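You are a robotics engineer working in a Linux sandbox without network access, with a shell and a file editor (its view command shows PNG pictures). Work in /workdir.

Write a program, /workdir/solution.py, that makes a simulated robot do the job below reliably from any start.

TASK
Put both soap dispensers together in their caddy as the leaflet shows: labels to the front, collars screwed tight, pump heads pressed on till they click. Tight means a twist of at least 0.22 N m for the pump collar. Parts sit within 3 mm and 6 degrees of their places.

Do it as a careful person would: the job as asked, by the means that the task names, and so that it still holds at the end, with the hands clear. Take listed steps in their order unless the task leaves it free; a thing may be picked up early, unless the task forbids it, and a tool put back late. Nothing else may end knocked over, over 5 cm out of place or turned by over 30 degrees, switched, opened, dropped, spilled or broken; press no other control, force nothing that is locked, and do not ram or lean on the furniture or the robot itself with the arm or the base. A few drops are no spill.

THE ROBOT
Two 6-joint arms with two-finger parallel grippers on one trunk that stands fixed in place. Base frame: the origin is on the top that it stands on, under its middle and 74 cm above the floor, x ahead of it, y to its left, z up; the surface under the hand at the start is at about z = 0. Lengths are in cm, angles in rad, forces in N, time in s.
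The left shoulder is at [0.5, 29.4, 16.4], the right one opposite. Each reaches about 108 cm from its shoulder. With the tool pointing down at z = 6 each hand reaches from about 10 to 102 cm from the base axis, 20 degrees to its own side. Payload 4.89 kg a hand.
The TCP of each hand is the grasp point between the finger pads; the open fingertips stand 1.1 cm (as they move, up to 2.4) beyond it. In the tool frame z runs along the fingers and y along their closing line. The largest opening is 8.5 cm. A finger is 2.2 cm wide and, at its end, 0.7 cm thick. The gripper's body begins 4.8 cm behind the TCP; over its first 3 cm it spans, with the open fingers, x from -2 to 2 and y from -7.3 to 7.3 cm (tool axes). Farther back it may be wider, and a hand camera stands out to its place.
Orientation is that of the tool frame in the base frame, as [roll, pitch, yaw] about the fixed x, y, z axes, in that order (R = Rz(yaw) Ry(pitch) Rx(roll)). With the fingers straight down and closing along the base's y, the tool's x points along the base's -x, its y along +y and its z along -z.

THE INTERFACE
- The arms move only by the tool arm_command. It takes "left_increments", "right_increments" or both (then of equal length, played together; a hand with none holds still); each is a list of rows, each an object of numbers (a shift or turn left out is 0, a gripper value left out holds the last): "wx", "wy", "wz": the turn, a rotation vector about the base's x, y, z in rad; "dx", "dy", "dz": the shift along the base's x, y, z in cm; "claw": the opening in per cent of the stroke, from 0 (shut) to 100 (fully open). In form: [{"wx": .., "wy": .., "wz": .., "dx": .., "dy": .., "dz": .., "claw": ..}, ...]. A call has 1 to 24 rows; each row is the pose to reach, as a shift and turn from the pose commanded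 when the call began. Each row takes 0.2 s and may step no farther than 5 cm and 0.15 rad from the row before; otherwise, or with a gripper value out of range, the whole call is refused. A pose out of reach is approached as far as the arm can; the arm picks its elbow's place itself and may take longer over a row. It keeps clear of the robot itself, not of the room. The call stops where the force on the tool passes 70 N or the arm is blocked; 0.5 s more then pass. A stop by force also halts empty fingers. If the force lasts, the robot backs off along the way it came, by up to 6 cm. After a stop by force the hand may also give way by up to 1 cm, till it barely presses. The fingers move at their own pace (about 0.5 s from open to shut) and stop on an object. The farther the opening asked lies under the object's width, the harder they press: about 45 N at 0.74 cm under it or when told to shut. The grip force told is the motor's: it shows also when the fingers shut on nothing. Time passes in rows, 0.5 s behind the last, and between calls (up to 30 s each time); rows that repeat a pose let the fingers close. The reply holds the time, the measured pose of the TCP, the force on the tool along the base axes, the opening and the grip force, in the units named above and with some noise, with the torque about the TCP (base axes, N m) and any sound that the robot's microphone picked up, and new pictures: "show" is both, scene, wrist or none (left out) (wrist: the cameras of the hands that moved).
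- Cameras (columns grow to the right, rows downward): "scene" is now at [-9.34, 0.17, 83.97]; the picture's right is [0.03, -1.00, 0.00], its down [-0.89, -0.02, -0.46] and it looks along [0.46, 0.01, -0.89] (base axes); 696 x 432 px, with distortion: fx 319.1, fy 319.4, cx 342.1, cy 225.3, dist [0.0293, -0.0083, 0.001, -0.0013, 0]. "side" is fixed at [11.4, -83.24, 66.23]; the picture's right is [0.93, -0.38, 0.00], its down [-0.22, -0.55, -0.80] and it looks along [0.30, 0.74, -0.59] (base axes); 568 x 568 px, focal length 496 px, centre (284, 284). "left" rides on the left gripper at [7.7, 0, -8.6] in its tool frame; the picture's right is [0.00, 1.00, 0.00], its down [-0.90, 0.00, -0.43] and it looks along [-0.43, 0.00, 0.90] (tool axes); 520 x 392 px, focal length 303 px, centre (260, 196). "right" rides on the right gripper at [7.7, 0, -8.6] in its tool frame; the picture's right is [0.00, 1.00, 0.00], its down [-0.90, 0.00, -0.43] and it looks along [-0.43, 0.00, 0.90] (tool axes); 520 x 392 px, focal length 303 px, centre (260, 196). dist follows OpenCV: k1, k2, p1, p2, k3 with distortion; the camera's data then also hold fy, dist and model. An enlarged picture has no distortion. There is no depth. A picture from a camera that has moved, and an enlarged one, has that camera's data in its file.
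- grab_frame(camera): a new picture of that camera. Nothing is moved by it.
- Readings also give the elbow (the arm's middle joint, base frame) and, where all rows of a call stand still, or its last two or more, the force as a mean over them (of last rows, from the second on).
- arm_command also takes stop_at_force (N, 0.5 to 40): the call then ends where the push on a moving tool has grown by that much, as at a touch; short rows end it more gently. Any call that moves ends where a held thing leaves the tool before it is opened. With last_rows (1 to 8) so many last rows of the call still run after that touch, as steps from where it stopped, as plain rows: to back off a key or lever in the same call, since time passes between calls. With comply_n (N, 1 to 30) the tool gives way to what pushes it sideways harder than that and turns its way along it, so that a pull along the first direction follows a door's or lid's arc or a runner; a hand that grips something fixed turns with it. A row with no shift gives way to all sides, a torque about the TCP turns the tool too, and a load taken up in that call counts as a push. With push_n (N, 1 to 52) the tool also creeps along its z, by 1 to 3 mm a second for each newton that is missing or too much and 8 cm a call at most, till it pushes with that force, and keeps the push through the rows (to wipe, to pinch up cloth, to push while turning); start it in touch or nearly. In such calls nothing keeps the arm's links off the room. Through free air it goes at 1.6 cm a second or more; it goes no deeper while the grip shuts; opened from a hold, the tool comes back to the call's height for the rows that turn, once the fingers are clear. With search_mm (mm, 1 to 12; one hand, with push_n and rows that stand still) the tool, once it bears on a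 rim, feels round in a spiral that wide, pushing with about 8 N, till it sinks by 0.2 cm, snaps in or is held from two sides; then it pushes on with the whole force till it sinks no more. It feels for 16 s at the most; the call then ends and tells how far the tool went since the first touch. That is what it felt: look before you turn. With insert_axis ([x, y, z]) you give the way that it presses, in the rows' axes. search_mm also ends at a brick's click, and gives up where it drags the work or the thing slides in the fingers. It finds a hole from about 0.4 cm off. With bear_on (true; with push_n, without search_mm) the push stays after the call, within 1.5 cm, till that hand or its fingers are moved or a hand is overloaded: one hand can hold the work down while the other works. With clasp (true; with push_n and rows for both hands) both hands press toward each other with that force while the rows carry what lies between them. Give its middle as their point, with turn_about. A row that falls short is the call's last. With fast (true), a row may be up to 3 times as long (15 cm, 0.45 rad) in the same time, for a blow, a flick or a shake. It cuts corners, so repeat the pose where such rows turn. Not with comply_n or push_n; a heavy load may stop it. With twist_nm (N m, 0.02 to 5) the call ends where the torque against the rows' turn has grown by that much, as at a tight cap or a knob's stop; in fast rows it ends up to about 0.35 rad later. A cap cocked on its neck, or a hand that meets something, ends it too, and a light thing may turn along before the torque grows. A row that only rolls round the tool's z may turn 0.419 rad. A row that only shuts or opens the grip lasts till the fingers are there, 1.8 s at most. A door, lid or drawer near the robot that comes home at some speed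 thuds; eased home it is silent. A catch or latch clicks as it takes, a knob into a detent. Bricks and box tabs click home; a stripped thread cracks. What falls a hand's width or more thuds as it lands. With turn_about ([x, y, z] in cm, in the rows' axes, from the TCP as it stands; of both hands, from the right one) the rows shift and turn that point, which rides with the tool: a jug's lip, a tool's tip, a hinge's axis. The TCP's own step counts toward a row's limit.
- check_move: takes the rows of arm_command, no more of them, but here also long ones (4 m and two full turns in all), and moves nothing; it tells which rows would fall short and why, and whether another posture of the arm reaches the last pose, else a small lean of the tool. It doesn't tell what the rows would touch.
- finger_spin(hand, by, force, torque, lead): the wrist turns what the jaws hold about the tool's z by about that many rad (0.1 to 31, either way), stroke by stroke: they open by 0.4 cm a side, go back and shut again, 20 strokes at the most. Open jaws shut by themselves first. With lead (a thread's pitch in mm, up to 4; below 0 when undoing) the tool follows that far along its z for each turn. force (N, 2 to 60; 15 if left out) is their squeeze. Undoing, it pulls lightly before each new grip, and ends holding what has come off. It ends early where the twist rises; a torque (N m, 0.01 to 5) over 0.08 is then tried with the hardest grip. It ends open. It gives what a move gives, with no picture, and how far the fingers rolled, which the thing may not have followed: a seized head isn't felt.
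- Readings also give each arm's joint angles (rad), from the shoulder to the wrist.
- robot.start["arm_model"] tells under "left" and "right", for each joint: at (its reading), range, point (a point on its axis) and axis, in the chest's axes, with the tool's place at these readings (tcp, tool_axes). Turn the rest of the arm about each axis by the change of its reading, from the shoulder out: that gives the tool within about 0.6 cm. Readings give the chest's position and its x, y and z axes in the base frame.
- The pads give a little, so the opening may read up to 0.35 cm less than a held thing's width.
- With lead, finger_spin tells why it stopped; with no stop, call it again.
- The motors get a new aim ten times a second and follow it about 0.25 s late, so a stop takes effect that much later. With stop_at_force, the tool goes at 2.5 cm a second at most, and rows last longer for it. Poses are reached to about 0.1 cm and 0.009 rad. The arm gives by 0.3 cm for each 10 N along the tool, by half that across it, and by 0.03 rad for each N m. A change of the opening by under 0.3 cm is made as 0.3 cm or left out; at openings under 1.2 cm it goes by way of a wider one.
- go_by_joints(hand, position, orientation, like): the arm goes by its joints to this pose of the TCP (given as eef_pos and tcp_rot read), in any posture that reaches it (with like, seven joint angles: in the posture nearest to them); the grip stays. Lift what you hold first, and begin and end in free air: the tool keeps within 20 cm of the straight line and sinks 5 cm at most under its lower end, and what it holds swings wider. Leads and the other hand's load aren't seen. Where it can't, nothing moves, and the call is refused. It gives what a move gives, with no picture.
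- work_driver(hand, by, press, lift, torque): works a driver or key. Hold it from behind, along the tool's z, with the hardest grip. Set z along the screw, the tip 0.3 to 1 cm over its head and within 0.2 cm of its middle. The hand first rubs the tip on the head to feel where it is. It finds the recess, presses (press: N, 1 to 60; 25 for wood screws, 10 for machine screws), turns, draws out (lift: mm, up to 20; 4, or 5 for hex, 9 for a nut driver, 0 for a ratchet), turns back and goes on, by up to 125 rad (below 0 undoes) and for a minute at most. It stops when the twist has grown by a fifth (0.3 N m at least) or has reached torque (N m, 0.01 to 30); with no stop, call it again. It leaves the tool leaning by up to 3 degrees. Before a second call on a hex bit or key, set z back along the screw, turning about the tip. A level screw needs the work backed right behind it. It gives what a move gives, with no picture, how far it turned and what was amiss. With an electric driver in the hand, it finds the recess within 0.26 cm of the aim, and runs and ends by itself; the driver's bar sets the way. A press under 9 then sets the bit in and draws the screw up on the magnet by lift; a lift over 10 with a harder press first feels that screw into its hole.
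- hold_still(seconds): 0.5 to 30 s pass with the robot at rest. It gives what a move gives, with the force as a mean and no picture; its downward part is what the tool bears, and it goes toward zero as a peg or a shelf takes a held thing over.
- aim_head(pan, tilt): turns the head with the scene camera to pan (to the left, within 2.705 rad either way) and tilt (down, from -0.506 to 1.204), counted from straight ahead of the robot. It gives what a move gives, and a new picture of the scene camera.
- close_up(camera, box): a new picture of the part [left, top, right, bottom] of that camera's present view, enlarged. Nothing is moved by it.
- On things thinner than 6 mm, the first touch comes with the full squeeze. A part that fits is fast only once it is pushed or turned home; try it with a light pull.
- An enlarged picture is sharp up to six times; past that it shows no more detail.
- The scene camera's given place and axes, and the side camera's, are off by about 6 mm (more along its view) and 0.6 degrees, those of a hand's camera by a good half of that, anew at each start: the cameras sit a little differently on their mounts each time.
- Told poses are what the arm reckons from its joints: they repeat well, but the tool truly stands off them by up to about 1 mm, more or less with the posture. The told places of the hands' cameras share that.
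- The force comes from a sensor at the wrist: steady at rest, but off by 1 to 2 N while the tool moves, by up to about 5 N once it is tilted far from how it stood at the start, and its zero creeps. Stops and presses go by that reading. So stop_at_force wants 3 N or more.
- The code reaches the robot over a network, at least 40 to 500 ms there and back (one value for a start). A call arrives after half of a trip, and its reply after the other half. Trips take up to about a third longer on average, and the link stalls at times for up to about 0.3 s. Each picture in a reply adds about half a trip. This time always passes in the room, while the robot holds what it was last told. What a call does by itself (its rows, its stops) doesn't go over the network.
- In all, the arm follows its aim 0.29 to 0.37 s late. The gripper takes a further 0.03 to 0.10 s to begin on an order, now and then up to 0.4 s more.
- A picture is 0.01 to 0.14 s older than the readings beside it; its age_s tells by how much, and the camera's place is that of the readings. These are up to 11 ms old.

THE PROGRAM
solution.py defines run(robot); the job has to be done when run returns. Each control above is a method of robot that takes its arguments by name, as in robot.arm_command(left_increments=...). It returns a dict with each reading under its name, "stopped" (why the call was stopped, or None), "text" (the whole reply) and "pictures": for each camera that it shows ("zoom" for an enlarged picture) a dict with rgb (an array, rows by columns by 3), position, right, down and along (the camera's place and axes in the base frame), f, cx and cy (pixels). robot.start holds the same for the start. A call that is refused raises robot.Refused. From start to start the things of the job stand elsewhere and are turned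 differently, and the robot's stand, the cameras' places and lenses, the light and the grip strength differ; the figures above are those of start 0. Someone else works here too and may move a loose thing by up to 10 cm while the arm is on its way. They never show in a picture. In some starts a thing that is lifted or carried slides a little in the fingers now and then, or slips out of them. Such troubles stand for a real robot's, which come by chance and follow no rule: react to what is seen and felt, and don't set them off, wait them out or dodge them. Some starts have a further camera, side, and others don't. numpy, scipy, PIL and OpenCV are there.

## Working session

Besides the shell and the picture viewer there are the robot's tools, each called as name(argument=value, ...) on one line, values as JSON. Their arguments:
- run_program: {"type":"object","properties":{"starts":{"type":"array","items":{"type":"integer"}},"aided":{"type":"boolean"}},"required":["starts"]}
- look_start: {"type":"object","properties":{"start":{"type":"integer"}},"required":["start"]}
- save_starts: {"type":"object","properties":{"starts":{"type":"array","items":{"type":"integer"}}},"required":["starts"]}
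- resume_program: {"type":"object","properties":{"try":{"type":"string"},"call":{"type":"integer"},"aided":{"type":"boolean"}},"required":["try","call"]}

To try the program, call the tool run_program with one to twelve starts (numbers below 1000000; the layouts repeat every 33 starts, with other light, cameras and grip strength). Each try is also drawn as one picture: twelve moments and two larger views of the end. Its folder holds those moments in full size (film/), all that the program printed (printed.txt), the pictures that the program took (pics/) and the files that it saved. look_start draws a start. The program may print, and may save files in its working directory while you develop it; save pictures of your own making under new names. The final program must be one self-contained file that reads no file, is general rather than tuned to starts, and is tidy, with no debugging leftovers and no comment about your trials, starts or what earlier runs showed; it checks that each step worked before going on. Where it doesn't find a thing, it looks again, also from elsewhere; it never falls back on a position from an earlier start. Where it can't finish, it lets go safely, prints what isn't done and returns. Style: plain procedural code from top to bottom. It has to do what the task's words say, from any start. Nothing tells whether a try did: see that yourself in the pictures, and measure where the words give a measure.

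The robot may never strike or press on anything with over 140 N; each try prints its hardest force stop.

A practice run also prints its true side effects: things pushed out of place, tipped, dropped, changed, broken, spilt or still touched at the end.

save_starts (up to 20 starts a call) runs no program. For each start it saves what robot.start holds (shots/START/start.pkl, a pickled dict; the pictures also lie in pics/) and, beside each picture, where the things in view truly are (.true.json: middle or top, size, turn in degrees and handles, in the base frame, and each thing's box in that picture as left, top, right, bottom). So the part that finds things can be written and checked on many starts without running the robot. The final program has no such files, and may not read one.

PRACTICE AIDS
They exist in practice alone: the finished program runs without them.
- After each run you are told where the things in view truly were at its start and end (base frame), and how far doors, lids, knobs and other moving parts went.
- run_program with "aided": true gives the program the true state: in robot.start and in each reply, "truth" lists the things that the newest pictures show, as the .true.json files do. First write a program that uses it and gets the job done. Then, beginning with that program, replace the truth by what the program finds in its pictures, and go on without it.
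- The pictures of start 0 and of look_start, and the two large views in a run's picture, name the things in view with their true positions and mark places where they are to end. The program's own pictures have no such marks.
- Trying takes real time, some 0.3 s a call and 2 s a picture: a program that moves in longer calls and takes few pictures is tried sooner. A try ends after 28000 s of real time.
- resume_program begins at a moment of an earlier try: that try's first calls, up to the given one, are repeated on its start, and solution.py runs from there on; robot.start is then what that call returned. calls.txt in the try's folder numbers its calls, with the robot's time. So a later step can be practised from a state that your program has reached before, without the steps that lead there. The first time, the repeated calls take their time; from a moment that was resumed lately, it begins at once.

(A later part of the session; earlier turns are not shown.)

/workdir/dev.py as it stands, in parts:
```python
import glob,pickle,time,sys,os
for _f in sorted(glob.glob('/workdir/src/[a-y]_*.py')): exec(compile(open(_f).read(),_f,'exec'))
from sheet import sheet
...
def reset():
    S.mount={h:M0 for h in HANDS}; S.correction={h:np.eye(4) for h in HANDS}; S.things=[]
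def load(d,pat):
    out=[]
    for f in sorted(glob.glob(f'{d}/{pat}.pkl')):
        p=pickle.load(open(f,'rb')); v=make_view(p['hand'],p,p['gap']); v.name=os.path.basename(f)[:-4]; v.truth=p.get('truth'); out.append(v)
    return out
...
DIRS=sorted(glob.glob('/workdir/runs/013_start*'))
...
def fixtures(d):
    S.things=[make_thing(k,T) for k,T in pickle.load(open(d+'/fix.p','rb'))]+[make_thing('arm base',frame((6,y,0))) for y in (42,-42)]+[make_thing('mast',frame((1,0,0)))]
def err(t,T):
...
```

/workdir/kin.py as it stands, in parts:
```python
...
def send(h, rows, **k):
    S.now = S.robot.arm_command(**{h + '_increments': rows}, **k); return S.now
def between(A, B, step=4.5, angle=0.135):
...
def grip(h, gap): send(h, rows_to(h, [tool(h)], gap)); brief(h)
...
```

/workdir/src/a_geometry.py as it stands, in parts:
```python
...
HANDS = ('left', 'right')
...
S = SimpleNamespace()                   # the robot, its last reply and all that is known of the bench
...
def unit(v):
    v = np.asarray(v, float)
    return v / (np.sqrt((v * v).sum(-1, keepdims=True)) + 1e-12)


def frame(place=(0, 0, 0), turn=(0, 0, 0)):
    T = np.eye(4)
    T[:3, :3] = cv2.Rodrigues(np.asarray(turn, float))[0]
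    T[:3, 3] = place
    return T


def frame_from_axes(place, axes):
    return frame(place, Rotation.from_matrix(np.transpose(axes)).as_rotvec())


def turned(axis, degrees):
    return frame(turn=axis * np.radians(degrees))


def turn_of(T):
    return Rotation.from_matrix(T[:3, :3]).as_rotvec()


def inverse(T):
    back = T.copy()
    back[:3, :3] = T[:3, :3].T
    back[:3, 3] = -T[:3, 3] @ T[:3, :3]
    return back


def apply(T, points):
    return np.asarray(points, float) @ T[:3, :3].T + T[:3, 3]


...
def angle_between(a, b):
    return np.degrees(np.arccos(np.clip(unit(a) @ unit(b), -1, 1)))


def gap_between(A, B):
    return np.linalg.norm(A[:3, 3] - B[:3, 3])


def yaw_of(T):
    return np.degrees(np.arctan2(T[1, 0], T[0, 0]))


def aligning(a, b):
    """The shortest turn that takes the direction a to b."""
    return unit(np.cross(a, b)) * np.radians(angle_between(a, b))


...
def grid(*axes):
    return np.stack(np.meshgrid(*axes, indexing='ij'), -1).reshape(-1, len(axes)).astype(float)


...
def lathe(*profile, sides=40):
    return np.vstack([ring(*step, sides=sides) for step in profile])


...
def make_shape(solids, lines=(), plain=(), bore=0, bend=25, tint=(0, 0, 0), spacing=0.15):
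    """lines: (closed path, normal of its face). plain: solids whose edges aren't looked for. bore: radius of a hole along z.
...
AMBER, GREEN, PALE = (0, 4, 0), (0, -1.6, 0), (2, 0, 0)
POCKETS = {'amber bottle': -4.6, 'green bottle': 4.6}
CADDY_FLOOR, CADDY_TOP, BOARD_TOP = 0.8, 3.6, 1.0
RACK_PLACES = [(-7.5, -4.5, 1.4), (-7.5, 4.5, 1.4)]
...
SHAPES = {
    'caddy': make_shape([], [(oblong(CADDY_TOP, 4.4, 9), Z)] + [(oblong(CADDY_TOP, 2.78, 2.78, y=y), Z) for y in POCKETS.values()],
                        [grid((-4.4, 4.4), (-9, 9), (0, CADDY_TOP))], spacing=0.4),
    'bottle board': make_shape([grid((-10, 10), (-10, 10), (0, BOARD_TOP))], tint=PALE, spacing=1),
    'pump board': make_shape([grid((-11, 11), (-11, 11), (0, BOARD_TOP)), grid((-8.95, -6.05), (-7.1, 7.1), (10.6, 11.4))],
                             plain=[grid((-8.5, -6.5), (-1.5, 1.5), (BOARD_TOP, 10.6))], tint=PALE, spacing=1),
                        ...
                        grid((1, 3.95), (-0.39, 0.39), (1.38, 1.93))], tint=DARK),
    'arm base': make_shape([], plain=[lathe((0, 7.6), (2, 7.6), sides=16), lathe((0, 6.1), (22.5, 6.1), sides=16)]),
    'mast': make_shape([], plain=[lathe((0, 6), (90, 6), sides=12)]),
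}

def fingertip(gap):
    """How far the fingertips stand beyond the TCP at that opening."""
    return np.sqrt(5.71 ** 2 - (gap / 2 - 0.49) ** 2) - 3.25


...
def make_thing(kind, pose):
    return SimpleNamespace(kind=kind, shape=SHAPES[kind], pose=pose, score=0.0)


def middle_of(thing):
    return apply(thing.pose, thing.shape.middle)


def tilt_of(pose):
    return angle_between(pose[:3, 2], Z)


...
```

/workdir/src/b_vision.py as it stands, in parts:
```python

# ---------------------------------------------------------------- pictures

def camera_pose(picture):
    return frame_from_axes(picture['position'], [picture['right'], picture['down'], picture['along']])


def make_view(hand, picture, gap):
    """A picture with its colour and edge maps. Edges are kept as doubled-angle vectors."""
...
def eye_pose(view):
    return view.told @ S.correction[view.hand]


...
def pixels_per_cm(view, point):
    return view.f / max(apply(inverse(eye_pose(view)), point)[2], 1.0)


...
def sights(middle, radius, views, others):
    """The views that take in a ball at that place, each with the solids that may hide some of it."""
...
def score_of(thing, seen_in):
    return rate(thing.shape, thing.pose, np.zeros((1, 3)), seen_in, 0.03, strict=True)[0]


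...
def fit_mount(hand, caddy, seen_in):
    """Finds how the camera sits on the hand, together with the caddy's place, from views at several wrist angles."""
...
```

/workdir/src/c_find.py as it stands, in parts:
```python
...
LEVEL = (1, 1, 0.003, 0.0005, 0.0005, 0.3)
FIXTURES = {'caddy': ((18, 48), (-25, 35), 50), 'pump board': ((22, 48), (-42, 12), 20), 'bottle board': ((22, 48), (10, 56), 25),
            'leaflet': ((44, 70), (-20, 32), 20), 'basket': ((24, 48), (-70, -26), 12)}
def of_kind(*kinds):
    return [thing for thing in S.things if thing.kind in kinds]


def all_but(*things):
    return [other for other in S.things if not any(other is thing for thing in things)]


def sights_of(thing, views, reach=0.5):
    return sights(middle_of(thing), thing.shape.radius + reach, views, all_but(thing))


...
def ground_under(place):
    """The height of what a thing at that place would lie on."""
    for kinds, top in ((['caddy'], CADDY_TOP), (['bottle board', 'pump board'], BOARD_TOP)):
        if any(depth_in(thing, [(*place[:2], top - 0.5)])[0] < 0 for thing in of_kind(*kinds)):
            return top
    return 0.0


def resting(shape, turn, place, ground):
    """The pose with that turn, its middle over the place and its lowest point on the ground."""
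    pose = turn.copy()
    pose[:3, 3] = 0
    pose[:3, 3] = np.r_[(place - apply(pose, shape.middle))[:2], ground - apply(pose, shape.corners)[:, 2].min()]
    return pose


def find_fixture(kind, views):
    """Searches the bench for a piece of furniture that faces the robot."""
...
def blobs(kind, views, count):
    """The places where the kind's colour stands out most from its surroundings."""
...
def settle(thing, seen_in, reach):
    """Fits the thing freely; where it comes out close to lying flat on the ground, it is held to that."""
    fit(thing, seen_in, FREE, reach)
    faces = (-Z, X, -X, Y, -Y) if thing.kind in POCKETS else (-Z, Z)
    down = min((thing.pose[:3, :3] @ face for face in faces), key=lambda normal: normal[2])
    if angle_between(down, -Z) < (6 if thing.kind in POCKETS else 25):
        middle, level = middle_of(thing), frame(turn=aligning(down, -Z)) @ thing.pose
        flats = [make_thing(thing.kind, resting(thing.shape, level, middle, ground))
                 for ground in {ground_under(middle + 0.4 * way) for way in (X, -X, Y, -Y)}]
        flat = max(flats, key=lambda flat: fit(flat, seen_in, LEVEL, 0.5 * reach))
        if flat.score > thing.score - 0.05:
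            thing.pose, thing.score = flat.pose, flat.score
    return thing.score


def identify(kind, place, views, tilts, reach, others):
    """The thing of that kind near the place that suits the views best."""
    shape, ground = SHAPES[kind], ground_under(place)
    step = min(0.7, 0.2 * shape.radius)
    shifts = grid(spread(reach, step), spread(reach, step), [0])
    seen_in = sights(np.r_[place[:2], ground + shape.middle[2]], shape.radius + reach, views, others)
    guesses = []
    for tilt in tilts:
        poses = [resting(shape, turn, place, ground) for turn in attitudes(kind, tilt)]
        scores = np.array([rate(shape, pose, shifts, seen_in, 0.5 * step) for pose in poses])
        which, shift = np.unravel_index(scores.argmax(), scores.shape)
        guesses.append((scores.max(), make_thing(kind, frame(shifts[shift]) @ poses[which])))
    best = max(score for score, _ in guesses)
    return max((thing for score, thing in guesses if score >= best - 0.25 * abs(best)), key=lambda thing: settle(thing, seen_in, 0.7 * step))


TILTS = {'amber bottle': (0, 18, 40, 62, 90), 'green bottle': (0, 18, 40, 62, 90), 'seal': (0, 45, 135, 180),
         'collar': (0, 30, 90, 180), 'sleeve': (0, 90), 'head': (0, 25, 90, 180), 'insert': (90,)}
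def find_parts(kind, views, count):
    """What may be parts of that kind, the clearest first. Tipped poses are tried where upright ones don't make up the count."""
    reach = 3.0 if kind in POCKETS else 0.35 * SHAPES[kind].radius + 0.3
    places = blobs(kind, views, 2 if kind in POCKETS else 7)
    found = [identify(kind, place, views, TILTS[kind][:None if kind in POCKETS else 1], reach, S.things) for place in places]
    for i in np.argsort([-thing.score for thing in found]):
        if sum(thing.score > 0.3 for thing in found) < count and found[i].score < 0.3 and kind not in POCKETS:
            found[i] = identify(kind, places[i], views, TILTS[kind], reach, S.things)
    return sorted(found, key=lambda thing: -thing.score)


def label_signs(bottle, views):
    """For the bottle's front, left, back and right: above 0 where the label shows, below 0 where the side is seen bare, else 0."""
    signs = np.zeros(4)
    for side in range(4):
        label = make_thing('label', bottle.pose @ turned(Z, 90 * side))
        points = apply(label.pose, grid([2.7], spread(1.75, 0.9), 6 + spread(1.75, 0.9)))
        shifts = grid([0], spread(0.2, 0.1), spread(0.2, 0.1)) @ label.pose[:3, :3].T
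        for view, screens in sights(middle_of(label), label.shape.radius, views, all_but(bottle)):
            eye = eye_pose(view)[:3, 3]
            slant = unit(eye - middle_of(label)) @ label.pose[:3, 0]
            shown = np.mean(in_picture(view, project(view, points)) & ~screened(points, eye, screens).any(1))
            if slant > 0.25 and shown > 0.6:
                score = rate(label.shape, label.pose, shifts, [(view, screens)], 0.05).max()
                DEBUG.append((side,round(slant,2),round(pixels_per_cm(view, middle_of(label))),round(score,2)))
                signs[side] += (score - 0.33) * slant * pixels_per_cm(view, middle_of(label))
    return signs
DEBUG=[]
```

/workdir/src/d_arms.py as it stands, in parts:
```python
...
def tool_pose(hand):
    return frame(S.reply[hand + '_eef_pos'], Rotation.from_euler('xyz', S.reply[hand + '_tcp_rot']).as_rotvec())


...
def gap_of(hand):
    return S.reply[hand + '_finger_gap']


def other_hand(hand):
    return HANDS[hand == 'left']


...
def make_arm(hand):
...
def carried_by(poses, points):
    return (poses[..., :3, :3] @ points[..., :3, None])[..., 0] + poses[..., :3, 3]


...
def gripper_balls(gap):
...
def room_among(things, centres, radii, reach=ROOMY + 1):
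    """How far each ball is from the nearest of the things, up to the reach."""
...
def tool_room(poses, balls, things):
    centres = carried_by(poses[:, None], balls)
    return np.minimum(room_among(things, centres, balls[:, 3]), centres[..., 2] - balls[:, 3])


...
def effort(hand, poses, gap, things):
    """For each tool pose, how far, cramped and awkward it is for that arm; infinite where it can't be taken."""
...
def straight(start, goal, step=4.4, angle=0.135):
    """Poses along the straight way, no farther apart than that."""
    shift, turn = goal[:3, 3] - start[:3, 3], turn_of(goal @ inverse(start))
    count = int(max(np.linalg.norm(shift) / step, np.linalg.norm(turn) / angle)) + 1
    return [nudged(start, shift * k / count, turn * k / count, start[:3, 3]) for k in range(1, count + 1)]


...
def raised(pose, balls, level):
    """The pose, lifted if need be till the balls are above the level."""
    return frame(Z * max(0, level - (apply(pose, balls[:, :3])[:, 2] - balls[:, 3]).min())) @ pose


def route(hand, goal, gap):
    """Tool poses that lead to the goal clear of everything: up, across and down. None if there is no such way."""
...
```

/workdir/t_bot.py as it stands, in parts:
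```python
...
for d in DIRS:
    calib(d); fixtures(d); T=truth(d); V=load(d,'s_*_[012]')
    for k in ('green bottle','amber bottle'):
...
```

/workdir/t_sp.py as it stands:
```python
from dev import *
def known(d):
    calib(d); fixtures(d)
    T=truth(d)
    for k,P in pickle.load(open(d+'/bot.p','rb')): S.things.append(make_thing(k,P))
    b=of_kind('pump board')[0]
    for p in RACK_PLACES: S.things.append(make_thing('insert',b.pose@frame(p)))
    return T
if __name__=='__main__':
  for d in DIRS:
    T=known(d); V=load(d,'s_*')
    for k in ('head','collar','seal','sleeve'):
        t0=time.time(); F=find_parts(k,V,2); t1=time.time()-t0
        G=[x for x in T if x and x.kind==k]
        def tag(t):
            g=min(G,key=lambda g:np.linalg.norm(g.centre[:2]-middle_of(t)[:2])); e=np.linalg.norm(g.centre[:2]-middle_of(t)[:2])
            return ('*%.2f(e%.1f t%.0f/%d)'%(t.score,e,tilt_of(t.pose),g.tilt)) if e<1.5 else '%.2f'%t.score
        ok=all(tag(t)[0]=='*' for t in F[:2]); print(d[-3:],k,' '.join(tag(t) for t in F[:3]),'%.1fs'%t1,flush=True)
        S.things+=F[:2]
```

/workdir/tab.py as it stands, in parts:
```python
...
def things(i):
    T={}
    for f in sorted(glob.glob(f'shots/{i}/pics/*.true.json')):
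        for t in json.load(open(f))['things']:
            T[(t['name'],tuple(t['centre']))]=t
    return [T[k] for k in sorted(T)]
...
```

```bash
cd /workdir && cat > src/e_moves.py <<'E'


# ---------------------------------------------------------------- moving and looking

WIDEST = 8.5


class Setback(Exception):
    """A step didn't work."""


def note(reply):
    """Takes in the robot's reply, and notices when the held part is gone."""
    S.reply = reply
    part = S.held
    if part:
        part.pose = tool_pose(part.hand) @ part.grip
        if gap_of(part.hand) < part.gap - 0.25:
            S.held, S.things, S.outdated = None, all_but(part), True
            raise Setback(f'the {part.kind} slipped out of the fingers')


def play(hand, poses, gap=None, **options):
    """Leads the tool through the poses. False if it was stopped."""
    for first in range(0, len(poses), 20):
        now = tool_pose(hand)
        if gap_between(now, poses[first]) > 4.95 or np.linalg.norm(turn_of(poses[first] @ inverse(now))) > 0.149:
            return False
        rows = [dict(zip(('dx', 'dy', 'dz', 'wx', 'wy', 'wz'), np.r_[(pose - now)[:3, 3], turn_of(pose @ inverse(now))].tolist()))
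                for pose in poses[first:first + 20]]
        if gap is not None:
            rows[0]['claw'] = gap / WIDEST * 100
        note(S.robot.arm_command(**{hand + '_increments': rows}, **options))
        if S.reply['stopped']:
            return False
    return True


def set_gap(hand, gap):
    play(hand, [tool_pose(hand)], max(gap, 0))


def glide(hand, goal, step=4.4):
    """Goes straight through free air."""
    if not play(hand, straight(tool_pose(hand), goal, step)) or gap_between(tool_pose(hand), goal) > 0.7:
        raise Setback(f'the {hand} arm was held up')


def rise(hand, height):
    glide(hand, frame(height * Z) @ tool_pose(hand), 2.5)


def feel(hand, start, goal, force, step):
    """Goes from the start, where the tool nearly is, toward the goal, till the push has grown by the force."""
    return play(hand, [start, *straight(start, goal, step)], stop_at_force=force)


def follow(hand, goal, gap):
    """Takes the tool to the goal and the empty fingers to the gap. False if there is no clear way."""
    holding = S.held and S.held.hand == hand
    poses = route(hand, goal, gap_of(hand) if holding else gap)
    if poses is None:
        return False
    if not play(hand, poses, None if holding else gap) or gap_between(tool_pose(hand), goal) > 1:
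        raise Setback(f'the {hand} arm was held up on its way')
    return True


def park(hand):
    """Takes the hand out of the way, as far to its own side as it can go."""
    side = 1 if hand == 'left' else -1
    poses = [frame((x, side * y, z)) @ DOWNWARD for x, y, z in ((42, 48, 42), (48, 38, 44), (54, 28, 46), (54, 20, 48))]
    for pose, cost in zip(poses, effort(hand, poses, WIDEST, all_but(S.held))):
        if gap_between(tool_pose(hand), pose) < 1.5 or (np.isfinite(cost) and follow(hand, pose, WIDEST)):
            return


def travel(hand, goal, gap=WIDEST):
    park(other_hand(hand))
    S.busy = hand
    return follow(hand, goal, gap)


def reach_one(hands, poses, gap=WIDEST, penalties=0):
    """Takes one of the hands to the handiest of the poses, and gives that hand and the pose's index."""
    costs = np.array([effort(hand, poses, gap, all_but(S.held)) + penalties + 0.5 * (hand != S.busy) for hand in hands])
    for which, index in zip(*np.unravel_index(np.argsort(costs, None)[:6], costs.shape)):
        if np.isfinite(costs[which, index]) and travel(hands[which], poses[index], gap):
            return hands[which], index
    raise Setback('no clear way was found')


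def camera_at(hand, eye, target, down):
    """The tool pose that has the camera at the eye, looking at the target with the picture's down toward that side."""
    along = unit(np.subtract(target, eye))
    right = unit(np.cross(down, along))
    return frame_from_axes(eye, [right, np.cross(along, right), along]) @ inverse(S.mount[hand])


def look(hand, point=None, size=None):
    """A view from the hand's camera: all of it, or so many cm round the point, enlarged."""
    if point is None:
        return make_view(hand, S.robot.grab_frame(camera=hand)['pictures'][hand], gap_of(hand))
    lens = S.robot.start['pictures'][hand]
    whole = np.array(lens['rgb'].shape[1::-1])
    local = apply(inverse(tool_pose(hand) @ S.mount[hand] @ S.correction[hand]), point)
    half = whole / 2 * np.clip(size * lens['f'] / local[2] / whole[1], 0.2, 1)
    centre = (local[:2] / local[2] * lens['f'] + (lens['cx'], lens['cy'])).clip(half, whole - half)
    box = [int(round(bound)) for bound in (*(centre - half), *(centre + half))]
    return make_view(hand, S.robot.close_up(camera=hand, box=box)['pictures']['zoom'], gap_of(hand))
E
cat > src/f_survey.py <<'E'


# ---------------------------------------------------------------- surveying the bench

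LOOKOUTS = {'left': [((48, 22), (34, 42)), ((31, 15), (25, 30)), ((38, 4), (36, 6)), ((42, 46), (42, 48))],
            'right': [((32, -12), (32, -12)), ((42, -27), (39, -27)), ((42, -44), (42, -44))]}
FURTHER_LOOKOUTS = {'left': [((26, 8), (14, 14)), ((36, 52), (20, 58)), ((56, 36), (58, 40))],
                    'right': [((26, -14), (14, -16)), ((52, -34), (56, -34))]}
STOCK = {'green bottle': 1, 'amber bottle': 1, 'insert': 2, 'head': 2, 'collar': 2, 'seal': 2, 'sleeve': 2}


def is_fitted(thing):
    return any(thing is part for stack in S.stacks.values() for part in stack.values())


def loose(*kinds):
    return [thing for thing in of_kind(*kinds) if not is_fitted(thing) and thing is not S.held]


def overview(hand):
    """Wide views of the hand's side of the bench; with each further search they are more, and from other places."""
    views = []
    offset = 4 * min(S.searches, 1) * np.array([np.cos(2.4 * S.searches), np.sin(2.4 * S.searches)])
    for eye, target in LOOKOUTS[hand] + (FURTHER_LOOKOUTS[hand] if S.fruitless else []):
        pose = camera_at(hand, (*(eye + offset), 46), (*target, 0), X)
        if np.isfinite(effort(hand, pose, WIDEST, all_but(S.held))[0]) and travel(hand, pose):
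            views.append(look(hand))
    return views


def place_fixture(kind, views):
    """Finds a piece of furniture, or finds it again. What is fitted in the caddy moves with it."""
    for known in of_kind(kind):
        before = known.pose
        if fit(known, sights_of(known, views), LEVEL, 0.5) < 0.2:
            S.things = all_but(known)
            known.pose = max(find_fixture(kind, views), known, key=lambda thing: thing.score).pose
            S.things.append(known)
        if kind == 'caddy':
            for part in filter(is_fitted, S.things):
                part.pose = known.pose @ inverse(before) @ part.pose
        return
    found = find_fixture(kind, views)
    if found.score > 0.2 or kind == 'basket':
        S.things.append(found)


def calibrate(hand):
    """Measures the hand camera's place on the caddy, seen from above at several wrist angles."""
    for caddy in of_kind('caddy'):
        above, views = frame(caddy.pose[:3, 3]), []
        for y, z, yaw in ((0, 32, 0), (-9 if hand == 'right' or above[1, 3] > 6 else 9, 26, 0), (0, 22, 0), (0, 22, 90), (0, 22, -90)):
            if travel(hand, above @ frame((0, y, z)) @ turned(Z, yaw) @ DOWNWARD):
                views.append(look(hand, middle_of(caddy), 20))
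        before, others = S.correction[hand], [thing for thing in all_but(caddy) if thing.kind != 'unknown']
        if len(views) > 3 and fit_mount(hand, caddy, sights(middle_of(caddy), 11, views, others)) > 0.25:
            S.calibrated.add(hand)
        else:
            S.correction[hand] = before


def survey():
    """Looks over the whole bench and finds the furniture and the loose parts anew."""
    S.things = all_but(*loose(*STOCK), *of_kind('unknown'))
    cautious = not of_kind('leaflet') or (len(of_kind(*POCKETS)) < 2 and not S.fruitless)
    unknown = [make_thing('unknown', np.eye(4))] * cautious
    views = []
    for hand in HANDS:
        S.things += unknown
        views += overview(hand)
        if hand not in S.calibrated:
            S.things = all_but(*unknown)
            place_fixture('caddy', views)
            S.things += unknown
            calibrate(hand)
        S.things = all_but(*unknown)
    for kind in FIXTURES:
        place_fixture(kind, views)
    S.searches += 1
    if len(S.calibrated) < 2 or not of_kind('leaflet') or not of_kind('pump board'):
        S.fruitless = True
        S.things += unknown
        raise Setback('the caddy, the pump board or the leaflet was not found')
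    S.spares, S.views, S.outdated = [], views, False
    for kind, total in STOCK.items():
        count = total - len(of_kind(kind))
        found = [thing for thing in find_parts(kind, views, count) if thing.score > 0.13] if count else []
        S.things += found[:count]
        S.spares += found[count:count + 2]


def next_part(kind, near):
    """The loose part of that kind to go for: one that lies at the given place, or else the one that was seen best."""
    for _ in range(4):
        spares = [thing for thing in S.spares if thing.kind == kind]
        if spares and not loose(kind):
            S.things.append(spares[0])
            S.spares = [thing for thing in S.spares if thing is not spares[0]]
        if loose(kind) and not S.outdated:
            S.fruitless = False
            return max(loose(kind), key=lambda part: part.score - 0.2 * len(part.tried) + (gap_between(part.pose, near) < 4))
        survey()
        S.fruitless = True
    raise Setback(f'no {kind} was found')
E
cat > src/g_handle.py <<'E'


# ---------------------------------------------------------------- picking up and setting down

def holding(width, height, bite, squeeze, spins):
    """width: between the pads. height: where they pinch the part. bite: how far the fingertips reach past that.
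    squeeze: how far under the width they are told to close. spins: the angles about its axis at which it can be held."""
    return SimpleNamespace(width=width, height=height, bite=bite, squeeze=squeeze, spins=spins)


ALL_ROUND = range(0, 360, 15)
HOLDS = {'amber bottle': holding(5.4, 7.0, 1.5, 1.0, range(0, 360, 90)), 'green bottle': holding(5.4, 7.0, 1.5, 1.0, range(0, 360, 90)),
         'seal': holding(2.78, 0.71, 0.3, 0.55, ALL_ROUND), 'insert': holding(0.77, 11.8, 1.25, 0.77, ALL_ROUND),
         'collar': holding(3.5, 1.0, 0.7, 0.7, ALL_ROUND), 'sleeve': holding(1.5, 0.6, 0.35, 0.6, ALL_ROUND),
         'head': holding(2.6, 1.6, 0.75, 1.0, (0, 180, 25, -25, 155, 205))}


def recognise(part, views):
    """Finds the part's pose in close views. If it isn't there, it is struck off."""
    seen_in, lowest = sights_of(part, views), apply(part.pose, part.shape.corners)[:, 2].min()
    settle(part, seen_in, 0.3)
    if part.score < 0.45 or tilt_of(part.pose) > 1:
        reach = 3.5 if part.kind in POCKETS else 1.2
        rival = identify(part.kind, middle_of(part), views, TILTS[part.kind], reach, all_but(part), lowest if lowest > 5 else None)
        if rival.score > part.score + 0.02:
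            part.pose, part.score = rival.pose, rival.score
    if part.score < 0.22:
        S.things = all_but(part)
        S.outdated |= part.kind in POCKETS
        raise Setback(f'the {part.kind} is not where it was seen')


def face_label(bottle, views):
    """Turns the bottle's frame so that its front is the side most likely to bear the label. True if that side is certain."""
    signs = label_signs(bottle, views)
    bottle.pose = bottle.pose @ turned(Z, 90 * np.argmax(signs + (0.1, 0, 0, 0)))
    return signs.max() > 0.8 or np.sort(signs)[-2] < -0.8


def inspect(bottle):
    """Looks at the bottle from two or three sides, for its pose and its label."""
    views = []
    for count in (1, 2, 3):
        middle = middle_of(bottle)
        ways = [turned(Z, heading)[:3, :3] @ turned(Y, slope)[:3, 2] for heading in range(0, 360, 30) for slope in (25, 40)]
        unseen = [(bottle.pose @ turned(Z, 90 * side))[:3, 0] for side in np.flatnonzero(np.abs(label_signs(bottle, S.views + views)) < 0.8)]
        gains = [sum(way @ normal > 0.35 for normal in unseen)
                 + min([angle_between(way, eye_pose(view)[:3, 3] - middle) for view in views] + [45]) / 10 for way in ways]
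        poses = [camera_at('left', middle + 33 * way, middle, down) for way in ways for down in (X, Y, -Y, -X)]
        hand, _ = reach_one(HANDS, poses, penalties=-np.repeat(gains, 4))
        views.append(look(hand, middle, 22))
        if count > 1:
            recognise(bottle, views)
            if face_label(bottle, views):
                break
    return views


def grips_on(part, leans):
    """Tool poses that hold the part, each with its lean from the part's axis."""
    hold, pose, grips = HOLDS[part.kind], part.pose, []
    if hold.spins is ALL_ROUND and 1 < tilt_of(pose) < 179:
        pose = pose @ turned(Z, np.degrees(np.arctan2(pose[2, 1], pose[2, 0])))
    tip, pinch = fingertip(hold.width), apply(pose, hold.height * Z)
    for spin, lean in itertools.product(hold.spins, leans):
        tool = pose @ frame(hold.height * Z) @ turned(Z, spin) @ turned(Y, lean) @ DOWNWARD @ frame((hold.bite - tip) * Z)
        for lift in (0, 0.2, 0.4, 0.6) if lean and part.kind not in POCKETS else [0]:
            lifted = frame(lift * unit(Z - tool[2, 1] * tool[:3, 1])) @ tool
            x, _, z = apply(inverse(lifted), pinch)
            if tool[2, 2] < -0.35 and z < tip - 0.15 and abs(x) + z < tip + 0.45:
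                grips.append((lifted, lean, lift))
    return grips


def plan_grasps(part, seat):
    """Ways to take the part, the best first: along its axis if that can be done and suits its seat, else at a lean."""
    hold = HOLDS[part.kind]
    stand_off = 9 if part.kind in POCKETS else 6
    others = all_but(part)
    for leans in ([0], range(-135, 136, 15)):
        plans = []
        for play_room in (2.0, 1.0) if part.kind in POCKETS else (1.4, 0.7):
            gap, grips = hold.width + play_room, grips_on(part, leans)
            if not grips:
                continue
            tools, lean, lift = map(np.array, zip(*grips))
            beside = np.minimum(tool_room(tools, gripper_balls(round(gap, 1)), S.things), tool_room(tools, gripper_balls(hold.width), others))
            tools, lean, lift = (values[beside.min(1) > SNUG] for values in (tools, lean, lift))
            hovers = tools @ frame(-stand_off * Z)
            neighbours = room_among([thing for thing in others if 'board' not in thing.kind],
                                    carried_by(tools[:, None], gripper_balls(round(gap, 1))), gripper_balls(round(gap, 1))[:, 3])
            slope = np.degrees(np.arccos(-tools[:, 2, 2].clip(-1, 1)))
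            cost = (2 * (1.2 - neighbours.min(1)).clip(0) + 2 * lift - play_room + (slope / 30) ** 2
                    + (np.abs(tilt_of(part.pose) - np.abs(lean)).clip(0, 45) * 0 + (lean / 30) ** 2))
            for tried in part.tried:
                cost += 3 * (np.abs(tools[:, :3, 1] @ tried[:3, 1]) > 0.9)
            for hand in HANDS:
                total = cost + (effort(hand, tools, gap, others) + effort(hand, hovers, gap, S.things)) / 2 + 0.5 * (hand != S.busy)
                if len(leans) == 1 and hold.spins is not ALL_ROUND:
                    total += effort(hand, seat @ inverse(part.pose) @ tools, gap, others) / 2
                plans += [SimpleNamespace(cost=total[i], hand=hand, tool=tools[i], hover=hovers[i], gap=gap, direct=len(leans) == 1)
                          for i in np.flatnonzero(np.isfinite(total))]
        if plans:
            return sorted(plans, key=lambda plan: plan.cost)
    part.tried.append(np.eye(4))
    raise Setback(f'the {part.kind} cannot be reached')


def take_hold(hand, part):
    """Closes the fingers on the part and checks that they have it."""
    hold = HOLDS[part.kind]
    set_gap(hand, hold.width - hold.squeeze)
    if abs(gap_of(hand) - hold.width + 0.1) > 0.3:
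        raise Setback(f'the fingers missed the {part.kind}')
    part.hand, part.gap, part.grip = hand, gap_of(hand), inverse(tool_pose(hand)) @ part.pose
    S.held = part


def pick_up(part, seat):
    """Looks closely, grasps and lifts. True if the grip will do for putting the part on its seat."""
    views = inspect(part) if part.kind in POCKETS else []
    for count in range(4):
        plans = plan_grasps(part, seat)
        plan, here = plans[0], tool_pose(plans[0].hand)
        if count and gap_between(here, plan.hover) < 3 and np.linalg.norm(turn_of(here @ inverse(plan.hover))) < 0.4:
            break
        plan = next((plan for plan in plans[:8] if travel(plan.hand, plan.hover, plan.gap)), None)
        if plan is None:
            raise Setback(f'no clear way to the {part.kind} was found')
        views.append(look(plan.hand, middle_of(part), 2 * part.shape.radius + 3.5))
        if part.kind in POCKETS and score_of(part, sights_of(part, views[-1:])) < 0.15:
            views = views[-1:]
        recognise(part, views)
        if part.kind in POCKETS:
            face_label(part, views)
    else:
        raise Setback(f'the pose of the {part.kind} stays unclear')
    hand = plan.hand
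    part.tried.append(plan.tool)
    play(hand, straight(tool_pose(hand), plan.hover), plan.gap)
    feel(hand, plan.hover, plan.tool, 8, 0.5)
    if gap_between(tool_pose(hand), plan.tool) > 0.25:
        raise Setback(f'the fingers met something on their way to the {part.kind}')
    take_hold(hand, part)
    rise(hand, 13 if part.kind == 'insert' else 5)
    part.tried = []
    return plan.direct or part.kind == 'insert'


def check_grip():
    """Looks at the held part: it may have slid or turned between the pads."""
    part, hand = S.held, S.held.hand
    view = look(hand, middle_of(part), 2 * part.shape.radius + 2)
    tool = view.fingers.pose
    spin = 0.1 if part.kind == 'head' else 0.005
    part.pose = tool @ part.grip
    guesses = [make_thing(part.kind, part.pose) for _ in range(2)]
    seen_in = sights_of(part, [view])
    fit(guesses[0], seen_in, (0.1, 0.03, 0.05, 0.005, 0.02, spin), 0.12, tool[:3, :3])
    fit(guesses[1], seen_in, (0.5, 0.03, 0.5, 0.005, 0.2, spin), 0.6, tool[:3, :3])
    best = guesses[int(guesses[1].score > guesses[0].score + 0.03)]
    part.grip = inverse(tool) @ best.pose
    part.pose = tool_pose(hand) @ part.grip


def let_go(hand):
    S.held = None
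    set_gap(hand, min(gap_of(hand) + 1.2, WIDEST))


def free_spots(count):
    """Open places on the bare bench top, handy to both arms and to the caddy."""
    spots = grid(np.arange(18, 50, 3), np.arange(-30, 46, 3), [0.5])
    room = room_among(all_but(S.held), spots, 0, 8.0)
    from_bases = np.min([np.hypot(*(spots - arm.points[0]).T[:2]) for arm in S.arms.values()], axis=0)
    cost = np.hypot(*(spots - middle_of(of_kind('caddy')[0])).T[:2]) / 10 - room + (36 - from_bases).clip(0)
    best = [i for i in np.argsort(cost) if room[i] > 0.6 * S.held.shape.radius + 1.5]
    return spots[best[:count]] - 0.5 * Z


def set_down():
    """Puts the held part on a free place, as near to upright as the hand can turn it."""
    part, hand = S.held, S.held.hand
    check_grip()
    axis = part.grip[:3, 2]
    upright = np.degrees(np.arctan2(-axis[0], -axis[2])) if part.kind != 'insert' else 0
    balls, goals, costs = gripper_balls(round(part.gap, 1)), [], []
    for spot, heading, most in itertools.product(free_spots(14), range(0, 360, 30), (70, 55, 40)):
        lean = np.clip(upright, -most, most)
        if most == 70 or lean != upright:
            turn = turned(Z, heading) @ turned(Y, lean) @ DOWNWARD
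            goal = resting(part.shape, turn @ part.grip, spot, 0) @ inverse(part.grip)
            goals.append(raised(goal, balls, 0.2))
            costs.append(abs(upright - lean) / 5 + len(goals) / 100)
    costs = np.array(costs) + effort(hand, np.array([frame(0.3 * Z) @ goal for goal in goals]), part.gap + 1.2, all_but(part))
    _, index = reach_one([hand], [frame(4 * Z) @ goal for goal in goals], part.gap, costs)
    feel(hand, frame(4 * Z) @ goals[index], frame(-0.1 * Z) @ goals[index], 4, 0.25)
    let_go(hand)
    glide(hand, tool_pose(hand) @ frame(-6 * Z), 2.5)
E
cat > src/h_steps.py <<'E'


# ---------------------------------------------------------------- putting the dispensers together

def seating(height, entry, guide):
    """height: of the part's foot over the bench when it is home. entry: how much higher it may first touch.
    guide: the part by which the hand aims."""
    return SimpleNamespace(height=height, entry=entry, guide=guide)


SEATS = {'bottle': seating(CADDY_FLOOR, 2.8, 'caddy'), 'seal': seating(11.5, 0.6, 'bottle'), 'insert': seating(2.3, 10.0, 'seal'),
         'collar': seating(10.8, 4.9, 'insert'), 'sleeve': seating(12.8, 2.9, 'insert'), 'head': seating(14.55, 1.15, 'insert')}
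RESTS_ABOVE = {'collar': 0.9, 'head': 0.65}
TIGHT = 0.22


def guide_of(step, pocket):
    return of_kind('caddy')[0] if step == 'bottle' else S.stacks[pocket][SEATS[step].guide]


def seat_of(step, pocket):
    """The pose of that step's part when it is home."""
    seat = of_kind('caddy')[0].pose @ frame((0, POCKETS[pocket], SEATS[step].height))
    if step != 'bottle':
        seat[:2, 3] = guide_of(step, pocket).pose[:2, 3]
    return seat


def sight_guide(hand, step, pocket):
    """Measures where the part that takes the next one stands."""
    guide, before = guide_of(step, pocket), guide_of(step, pocket).pose
    point = middle_of(guide) if step == 'bottle' else apply(guide.pose, (guide.shape.height - 1) * Z)
    view = look(hand, point, 22 if step == 'bottle' else 9)
    give = (0.5, 0.5, 0.02, 0.002, 0.002, 0.1 if step == 'bottle' else 0.01)
    if fit(guide, sights_of(guide, [view]), give, 0.4) < 0.15:
        guide.pose, S.outdated = before, True
        raise Setback(f'the {guide.kind} is not where it was')
    if step == 'bottle':
        for part in filter(is_fitted, S.things):
            part.pose = guide.pose @ inverse(before) @ part.pose


def put_on(step, pocket):
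    """Lowers the held part onto its seat, or onto the thread or catch above it."""
    part, hand, entry = S.held, S.held.hand, SEATS[step].entry
    rest = RESTS_ABOVE.get(step, 0)
    spins = ALL_ROUND if HOLDS[part.kind].spins is ALL_ROUND else [0]
    for _ in range(3):
        goals = np.array([seat_of(step, pocket) @ turned(Z, spin) @ inverse(part.grip) for spin in spins])
        costs = effort(hand, goals, part.gap + 1.2, all_but(part, of_kind('caddy')[0], *S.stacks[pocket].values()))
        hovers = [frame((entry + 7) * Z + 2 * side * goal[:3, 1]) @ goal for goal in goals for side in (1, -1)]
        _, index = reach_one([hand], hovers, part.gap, np.repeat(costs, 2))
        check_grip()
        sight_guide(hand, step, pocket)
        seat = seat_of(step, pocket)
        goal = seat @ turned(Z, spins[index // 2]) @ inverse(part.grip)
        above = frame((entry + 0.7) * Z) @ goal
        glide(hand, frame(2 * Z) @ above)
        glide(hand, above)
        feel(hand, above, frame((rest - 0.2) * Z) @ goal, 5, 0.25 if step == 'insert' else 0.15)
        if part.pose[2, 3] > seat[2, 3] + rest + 0.25:
            play(hand, [tool_pose(hand)] * 2, push_n=9, search_mm=3, insert_axis=[0, 0, -1])
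        if part.pose[2, 3] < seat[2, 3] + rest + 0.25:
            return
        rise(hand, seat[2, 3] + entry + 2 - part.pose[2, 3])
    raise Setback(f'the {part.kind} does not go onto its seat')


def tighten(hand, collar, seat):
    """Screws the collar down, then proves the twist with the hardest grip."""
    hold, start = HOLDS['collar'], tool_pose(hand)
    low = frame((seat[2, 3] + hold.height - hold.bite + fingertip(hold.width) + 0.2 - start[2, 3]) * Z) @ start
    S.held = None
    for _ in range(3):
        note(S.robot.finger_spin(hand=hand, by=25, force=20, torque=TIGHT + 0.08, lead=3))
        set_gap(hand, hold.width + 1.2)
        glide(hand, low)
        set_gap(hand, 0)
        gripped = tool_pose(hand)
        if gap_of(hand) < hold.width - 0.4:
            break
        play(hand, [gripped @ turned(Z, 0.7 * k) for k in range(1, 21)], twist_nm=TIGHT + 0.05)
        if 'torque' in (S.reply['stopped'] or ''):
            collar.pose = seat
            return
    raise Setback('the collar does not come tight')


def press_home(hand, head, seat):
    """Pushes the head onto the stem till it clicks."""
    start = tool_pose(hand)
    heard = ''
    for force in (26, 36):
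        goal = frame((seat[2, 3] - head.pose[2, 3] - 0.035 * force) * Z) @ tool_pose(hand)
        play(hand, straight(tool_pose(hand), goal, gap_between(tool_pose(hand), goal) / 19), stop_at_force=force)
        heard += S.reply['text']
        if 'heard' in heard:
            break
    ease = frame((seat[2, 3] - head.pose[2, 3]) * Z) @ tool_pose(hand)
    if 'heard' not in heard:
        raise Setback('the head did not click')


def is_home(part, step, pocket):
    """Looks at the dispenser from the front and tells whether the part sits where and as it should."""
    seat = seat_of(step, pocket)
    above = seat @ frame((8 * (step == 'bottle'), 0, part.shape.height + 10))
    hand, _ = reach_one([S.busy], [above @ turned(Z, 180 + yaw) @ DOWNWARD for yaw in (0, 30, -30)], penalties=np.array([0, 1, 1]))
    view = look(hand, apply(seat, (part.shape.height - 1) * Z) if step == 'insert' else apply(seat, part.shape.middle),
                9 if step == 'insert' else 2 * part.shape.radius + 3)
    part.pose = seat
    fit(part, sights_of(part, [view]), (0.3, 0.3, 0.3, 0.05, 0.05, 0.1), 0.3)
    if step == 'bottle':
        face_label(part, [view])
    askew = np.degrees(np.linalg.norm(turn_of(part.pose @ inverse(seat)))) if step in ('bottle', 'head') else tilt_of(part.pose)
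    return part.score > 0.15 and gap_between(part.pose, seat) < 0.3 and askew < 5


def install(step, pocket):
    """Fetches the step's part for the bottle in that pocket, fits it and checks it."""
    kind = pocket if step == 'bottle' else step
    for _ in range(4):
        if S.held:
            break
        if not pick_up(next_part(kind, seat_of(step, pocket)), seat_of(step, pocket)):
            set_down()
    else:
        raise Setback(f'the {kind} could not be stood upright')
    if S.outdated:
        survey()
    part, hand = S.held, S.held.hand
    put_on(step, pocket)
    if step == 'collar':
        tighten(hand, part, seat_of(step, pocket))
    if step == 'head':
        press_home(hand, part, seat_of(step, pocket))
    let_go(hand)
    rise(hand, 6)
    if not is_home(part, step, pocket):
        raise Setback(f'the {kind} does not sit as it should')
    part.pose = frame(np.r_[part.pose[:2, 3] - seat_of(step, pocket)[:2, 3], 0]) @ seat_of(step, pocket)
    S.stacks[pocket][step] = part


def back_off():
    """After a setback: an empty hand opens, and the hand draws back if it is down among the things."""
    hand = S.busy
    if not S.held and gap_of(hand) < WIDEST - 1:
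        set_gap(hand, min(gap_of(hand) + 1.2, WIDEST))
    if room_among(all_but(S.held), tool_pose(hand)[None, :3, 3], 0, 5.0)[0] < 4 or tool_pose(hand)[2, 3] < 8:
        play(hand, straight(tool_pose(hand), tool_pose(hand) @ frame(-6 * Z), 2.5))


def persist(action, *arguments):
    """Tries the action till it works, a few times at most."""
    for _ in range(8):
        try:
            action(*arguments)
            return True
        except Setback as setback:
            print(f'{S.reply["clock"]:.0f} s: {setback}')
            try:
                back_off()
            except Setback as setback:
                print(setback)
    return False


def begin(robot):
    S.robot, S.reply, S.held, S.busy = robot, robot.start, None, 'left'
    S.arms = {hand: make_arm(hand) for hand in HANDS}
    S.mount = {hand: inverse(tool_pose(hand)) @ camera_pose(robot.start['pictures'][hand]) for hand in HANDS}
    S.correction, S.calibrated = {hand: np.eye(4) for hand in HANDS}, set()
    S.things = [make_thing('arm base', frame((*arm.points[0, :2], 0))) for arm in S.arms.values()] + [make_thing('room', np.eye(4))]
    S.stacks = {pocket: {} for pocket in POCKETS}
    S.spares, S.views, S.searches, S.outdated, S.fruitless = [], [], 0, True, False


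def run(robot):
    begin(robot)
    jobs = []
    if persist(survey):
        caddy = of_kind('caddy')[0]
        pockets = sorted(POCKETS, key=lambda kind: min([gap_between(bottle.pose, caddy.pose) for bottle in of_kind(kind)] + [99]))
        jobs = list(itertools.product(SEATS, pockets))
    while jobs and persist(install, *jobs[0]):
        print(f'{S.reply["clock"]:.0f} s: the {jobs[0][0]} of the {jobs[0][1]} is fitted')
        jobs.pop(0)
    if S.held:
        persist(set_down)
    for hand in (S.busy, other_hand(S.busy)):
        persist(park, hand)
    missing = [f'{step} of the {pocket}' for step in SEATS for pocket in POCKETS if step not in S.stacks[pocket]]
    print('Not done: ' + ', '.join(missing) if missing else 'Both dispensers are put together.')
E
python - <<'E'
s=open('/workdir/src/a_geometry.py').read()
s=s.replace("""    'mast': make_shape([], plain=[lathe((0, 6), (90, 6), sides=12)]),
""","""    'room': make_shape([], plain=[lathe((0, 6.5), (90, 6.5), sides=12), grid((-30, 90), (76, 80), (0, 120))]),
    'unknown': make_shape([], plain=[grid((14, 70), (-15, 70), (0, 15)), grid((50, 70), (-40, 45), (0, 27))]),
""").replace("pose=pose, score=0.0)","pose=pose, score=0.0, tried=[])")
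open('/workdir/src/a_geometry.py','w').write(s)
s=open('/workdir/src/c_find.py').read()
s=s.replace('''def identify(kind, place, views, tilts, reach, others):
    """The thing of that kind near the place that suits the views best."""
    shape, ground = SHAPES[kind], ground_under(place)''','''def identify(kind, place, views, tilts, reach, others, ground=None):
    """The thing of that kind near the place that suits the views best."""
    shape, ground = SHAPES[kind], ground or ground_under(place)''')
s=s.replace('''    places = blobs(kind, views, 2 if kind in POCKETS else 7)
    found = [identify(kind, place, views, TILTS[kind][:None if kind in POCKETS else 1], reach, S.things) for place in places]
''','''    racked = [make_thing(kind, board.pose @ frame(place)) for board in of_kind('pump board') for place in RACK_PLACES if kind == 'insert']
    racked = [insert for insert in racked if fit(insert, sights_of(insert, views), LEVEL, 0.2) > 0.2]
    if len(racked) >= count:
        return sorted(racked, key=lambda thing: -thing.score)
    places = blobs(kind, views, 2 if kind in POCKETS else 7)
    found = [identify(kind, place, views, TILTS[kind][:None if kind in POCKETS else 1], reach, S.things) for place in places]
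''').replace('''    return sorted(found, key=lambda thing: -thing.score)


def label''','''    return sorted(racked + found, key=lambda thing: -thing.score)


def label''')
s=s.replace("                DEBUG.append((side,round(slant,2),round(pixels_per_cm(view, middle_of(label))),round(score,2)))\n","").replace("DEBUG=[]\n","")
s=s.replace('''    if angle_between(down, -Z) < (6 if thing.kind in POCKETS else 25):
        middle, level = middle_of(thing), frame(turn=aligning(down, -Z)) @ thing.pose
        flats = [make_thing(thing.kind, resting(thing.shape, level, middle, ground))
                 for ground in {ground_under(middle + 0.4 * way) for way in (X, -X, Y, -Y)}]
''','''    middle, level = middle_of(thing), frame(turn=aligning(down, -Z)) @ thing.pose
    flats = [make_thing(thing.kind, resting(thing.shape, level, middle, ground))
             for ground in {ground_under(middle + 0.4 * way) for way in (X, -X, Y, -Y)}]
    flats = [flat for flat in flats if gap_between(flat.pose, level) < 2]
    if flats and angle_between(down, -Z) < (6 if thing.kind in POCKETS else 25):
''')
s=s.replace('''    for kinds, top in ((['caddy'], CADDY_TOP),''','''    for caddy, y in itertools.product(of_kind('caddy'), POCKETS.values()):
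        if np.abs(apply(inverse(caddy.pose), place)[:2] - (0, y)).max() < 2.2:
            return CADDY_FLOOR
    for kinds, top in ((['caddy'], CADDY_TOP),''')
open('/workdir/src/c_find.py','w').write(s)
s=open('/workdir/dev.py').read()
s=s.replace("make_thing('mast',frame((1,0,0)))","make_thing('room',np.eye(4))")
open('/workdir/dev.py','w').write(s)
E
cat > /tmp/q.py <<'E'
import sys; sys.path.insert(0,'/workdir')
from t_sp import *
S.held=None
for d in DIRS:
    T=known(d); V=load(d,'s_*_[012]'); S.things=[t for t in S.things if t.kind!='insert']
    F=find_parts('insert',V,2); line=d[-3:]+' ins '+' '.join('%.2f'%t.score for t in F[:2]); S.things+=F[:2]
    for k in ('head','collar','seal','sleeve','insert'):
        F=F0=find_parts(k,V,2) if k!='insert' else of_kind('insert')
        if k!='insert': S.things+=F[:2]
        for v in load(d,f'c_{k}_*'):
            g=T[int(v.name.split('_')[2])]; t=min(F,key=lambda t:np.linalg.norm(middle_of(t)-g.centre))
            if np.linalg.norm(middle_of(t)[:2]-g.centre[:2])>2: line+=' | %s MISSED'%k[:4]; continue
            try: recognise(t,[v])
            except Exception as e: line+=' '+repr(e)
            e=t.pose[:3,3]-g.pose[:3,3] if not g.tilt else middle_of(t)-g.centre
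            line+=' | %s %.2f e%.2f'%(k[:4],t.score,np.linalg.norm(e))+(' t%.0f/%d'%(tilt_of(t.pose),g.tilt) if g.tilt or tilt_of(t.pose)>1 else '')+(' y%.0f'%((yaw_of(t.pose)-yaw_of(g.pose)+180)%360-180) if k=='head' else '')
    print(line,flush=True)
E
sed -i 's/S.things=\[\]$/S.things=[]; S.outdated=False/' dev.py; OPENBLAS_NUM_THREADS=1 python /tmp/q.py
```

```text
132 ins 0.30 0.22 | head 0.51 e0.09 y-0 | head 0.50 e0.63 t7/0 y-0 | coll 0.63 e0.17 | coll 0.60 e0.13 | seal 0.63 e0.07 | seal 0.60 e0.15 | slee 0.44 e0.12 | slee 0.58 e0.63 t16/0 | inse 0.27 e0.17 | inse 0.27 e0.19
133 ins 0.26 0.24 | head 0.50 e0.11 y0 | head 0.53 e0.09 y0 | coll 0.68 e0.08 | coll 0.60 e0.05 | seal 0.51 e0.34 t44/44 | seal 0.64 e0.17 | slee 0.49 e0.05 | slee 0.50 e0.05 | inse 0.25 e0.34 t2/0 Setback('the insert is not where it was seen') | inse 0.21 e0.32 t2/0
134 ins 0.25 0.22 | head 0.52 e0.04 y1 | head 0.53 e0.04 y1 | coll 0.57 e0.05 | coll 0.61 e0.05 | seal 0.66 e0.19 | seal 0.66 e0.08 | slee 0.43 e0.11 | slee 0.46 e0.04 | inse 0.27 e0.32 t2/0 | inse 0.29 e0.06
135 ins 0.36 0.30 | head 0.46 e0.07 y-1 | head 0.48 e0.11 y-0 | coll 0.57 e0.17 | coll 0.63 e0.36 t3/0 | seal 0.65 e0.16 | seal 0.65 e0.08 | slee 0.44 e0.18 | slee 0.49 e0.06 | inse 0.32 e0.18 | inse 0.32 e0.08
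136 ins 0.43 0.37 | head 0.46 e0.13 y0 | head 0.50 e0.09 y0 | coll 0.64 e0.03 | coll 0.62 e0.04 | seal 0.59 e0.24 t43/42 | seal 0.58 e0.18 | slee 0.38 e0.06 | slee 0.64 e0.45 t16/0 | inse 0.46 e0.04 | inse 0.29 e0.09
137 ins 0.24 0.23 | head 0.51 e0.11 y0 | head 0.51 e0.10 y0 | coll 0.59 e0.03 | coll 0.65 e0.33 t3/0 | seal 0.62 e0.15 | seal 0.64 e0.06 | slee 0.34 e0.06 | slee 0.42 e0.04 | inse 0.35 e0.08 | inse 0.25 e0.14
138 ins 0.36 0.29 | head 0.53 e0.03 y-0 | head 0.54 e0.01 y0 | coll 0.59 e0.09 | coll 0.63 e0.10 | seal 0.49 e0.11 t40/39 | seal 0.62 e0.12 | slee 0.57 e0.11 | slee 0.42 e0.01 | inse 0.44 e0.04 | inse 0.37 e0.11
139 ins 0.40 0.31 | head 0.53 e0.05 y1 | head 0.49 e0.07 y0 | coll 0.65 e0.40 t1/0 | coll 0.59 e0.07 | seal 0.61 e0.08 | seal 0.66 e0.10 | slee 0.45 e0.08 | slee 0.49 e0.06 | inse 0.55 e0.08 | inse 0.49 e0.14
140 ins 0.35 0.32 | head 0.50 e0.11 y-0 | head 0.52 e0.12 y-0 | coll 0.60 e0.02 | coll 0.62 e0.04 | seal 0.63 e0.08 | seal 0.62 e0.11 | slee 0.60 e0.47 t17/0 | slee 0.45 e0.07 | inse 0.43 e0.05 | inse 0.38 e0.06
141 ins 0.42 0.41 | head 0.52 e0.12 y-0 | head 0.53 e0.13 y-0 | coll 0.60 e0.08 | coll 0.62 e0.02 | seal 0.64 e0.11 | seal 0.67 e0.13 | slee 0.48 e0.05 | slee 0.43 e0.09 | inse 0.52 e0.09 | inse 0.46 e0.08
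142 ins 0.31 0.21 | head 0.50 e0.05 y0 | head 0.49 e0.04 y0 | coll 0.65 e0.03 | coll 0.58 e0.07 | seal 0.62 e0.11 | seal 0.65 e0.11 | slee 0.46 e0.06 | slee 0.65 e0.36 t16/0 | inse 0.28 e0.11 Setback('the insert is not where it was seen') | inse 0.10 e0.17
143 ins 0.34 0.23 | head 0.42 e0.20 t4/0 y-1 | head 0.50 e0.25 t2/0 y-0 | coll 0.60 e0.01 | coll 0.61 e0.04 | seal 0.65 e0.01 | seal 0.65 e0.05 | slee 0.42 e0.10 | slee 0.46 e0.05 | inse 0.32 e0.10 | inse 0.26 e0.11
```

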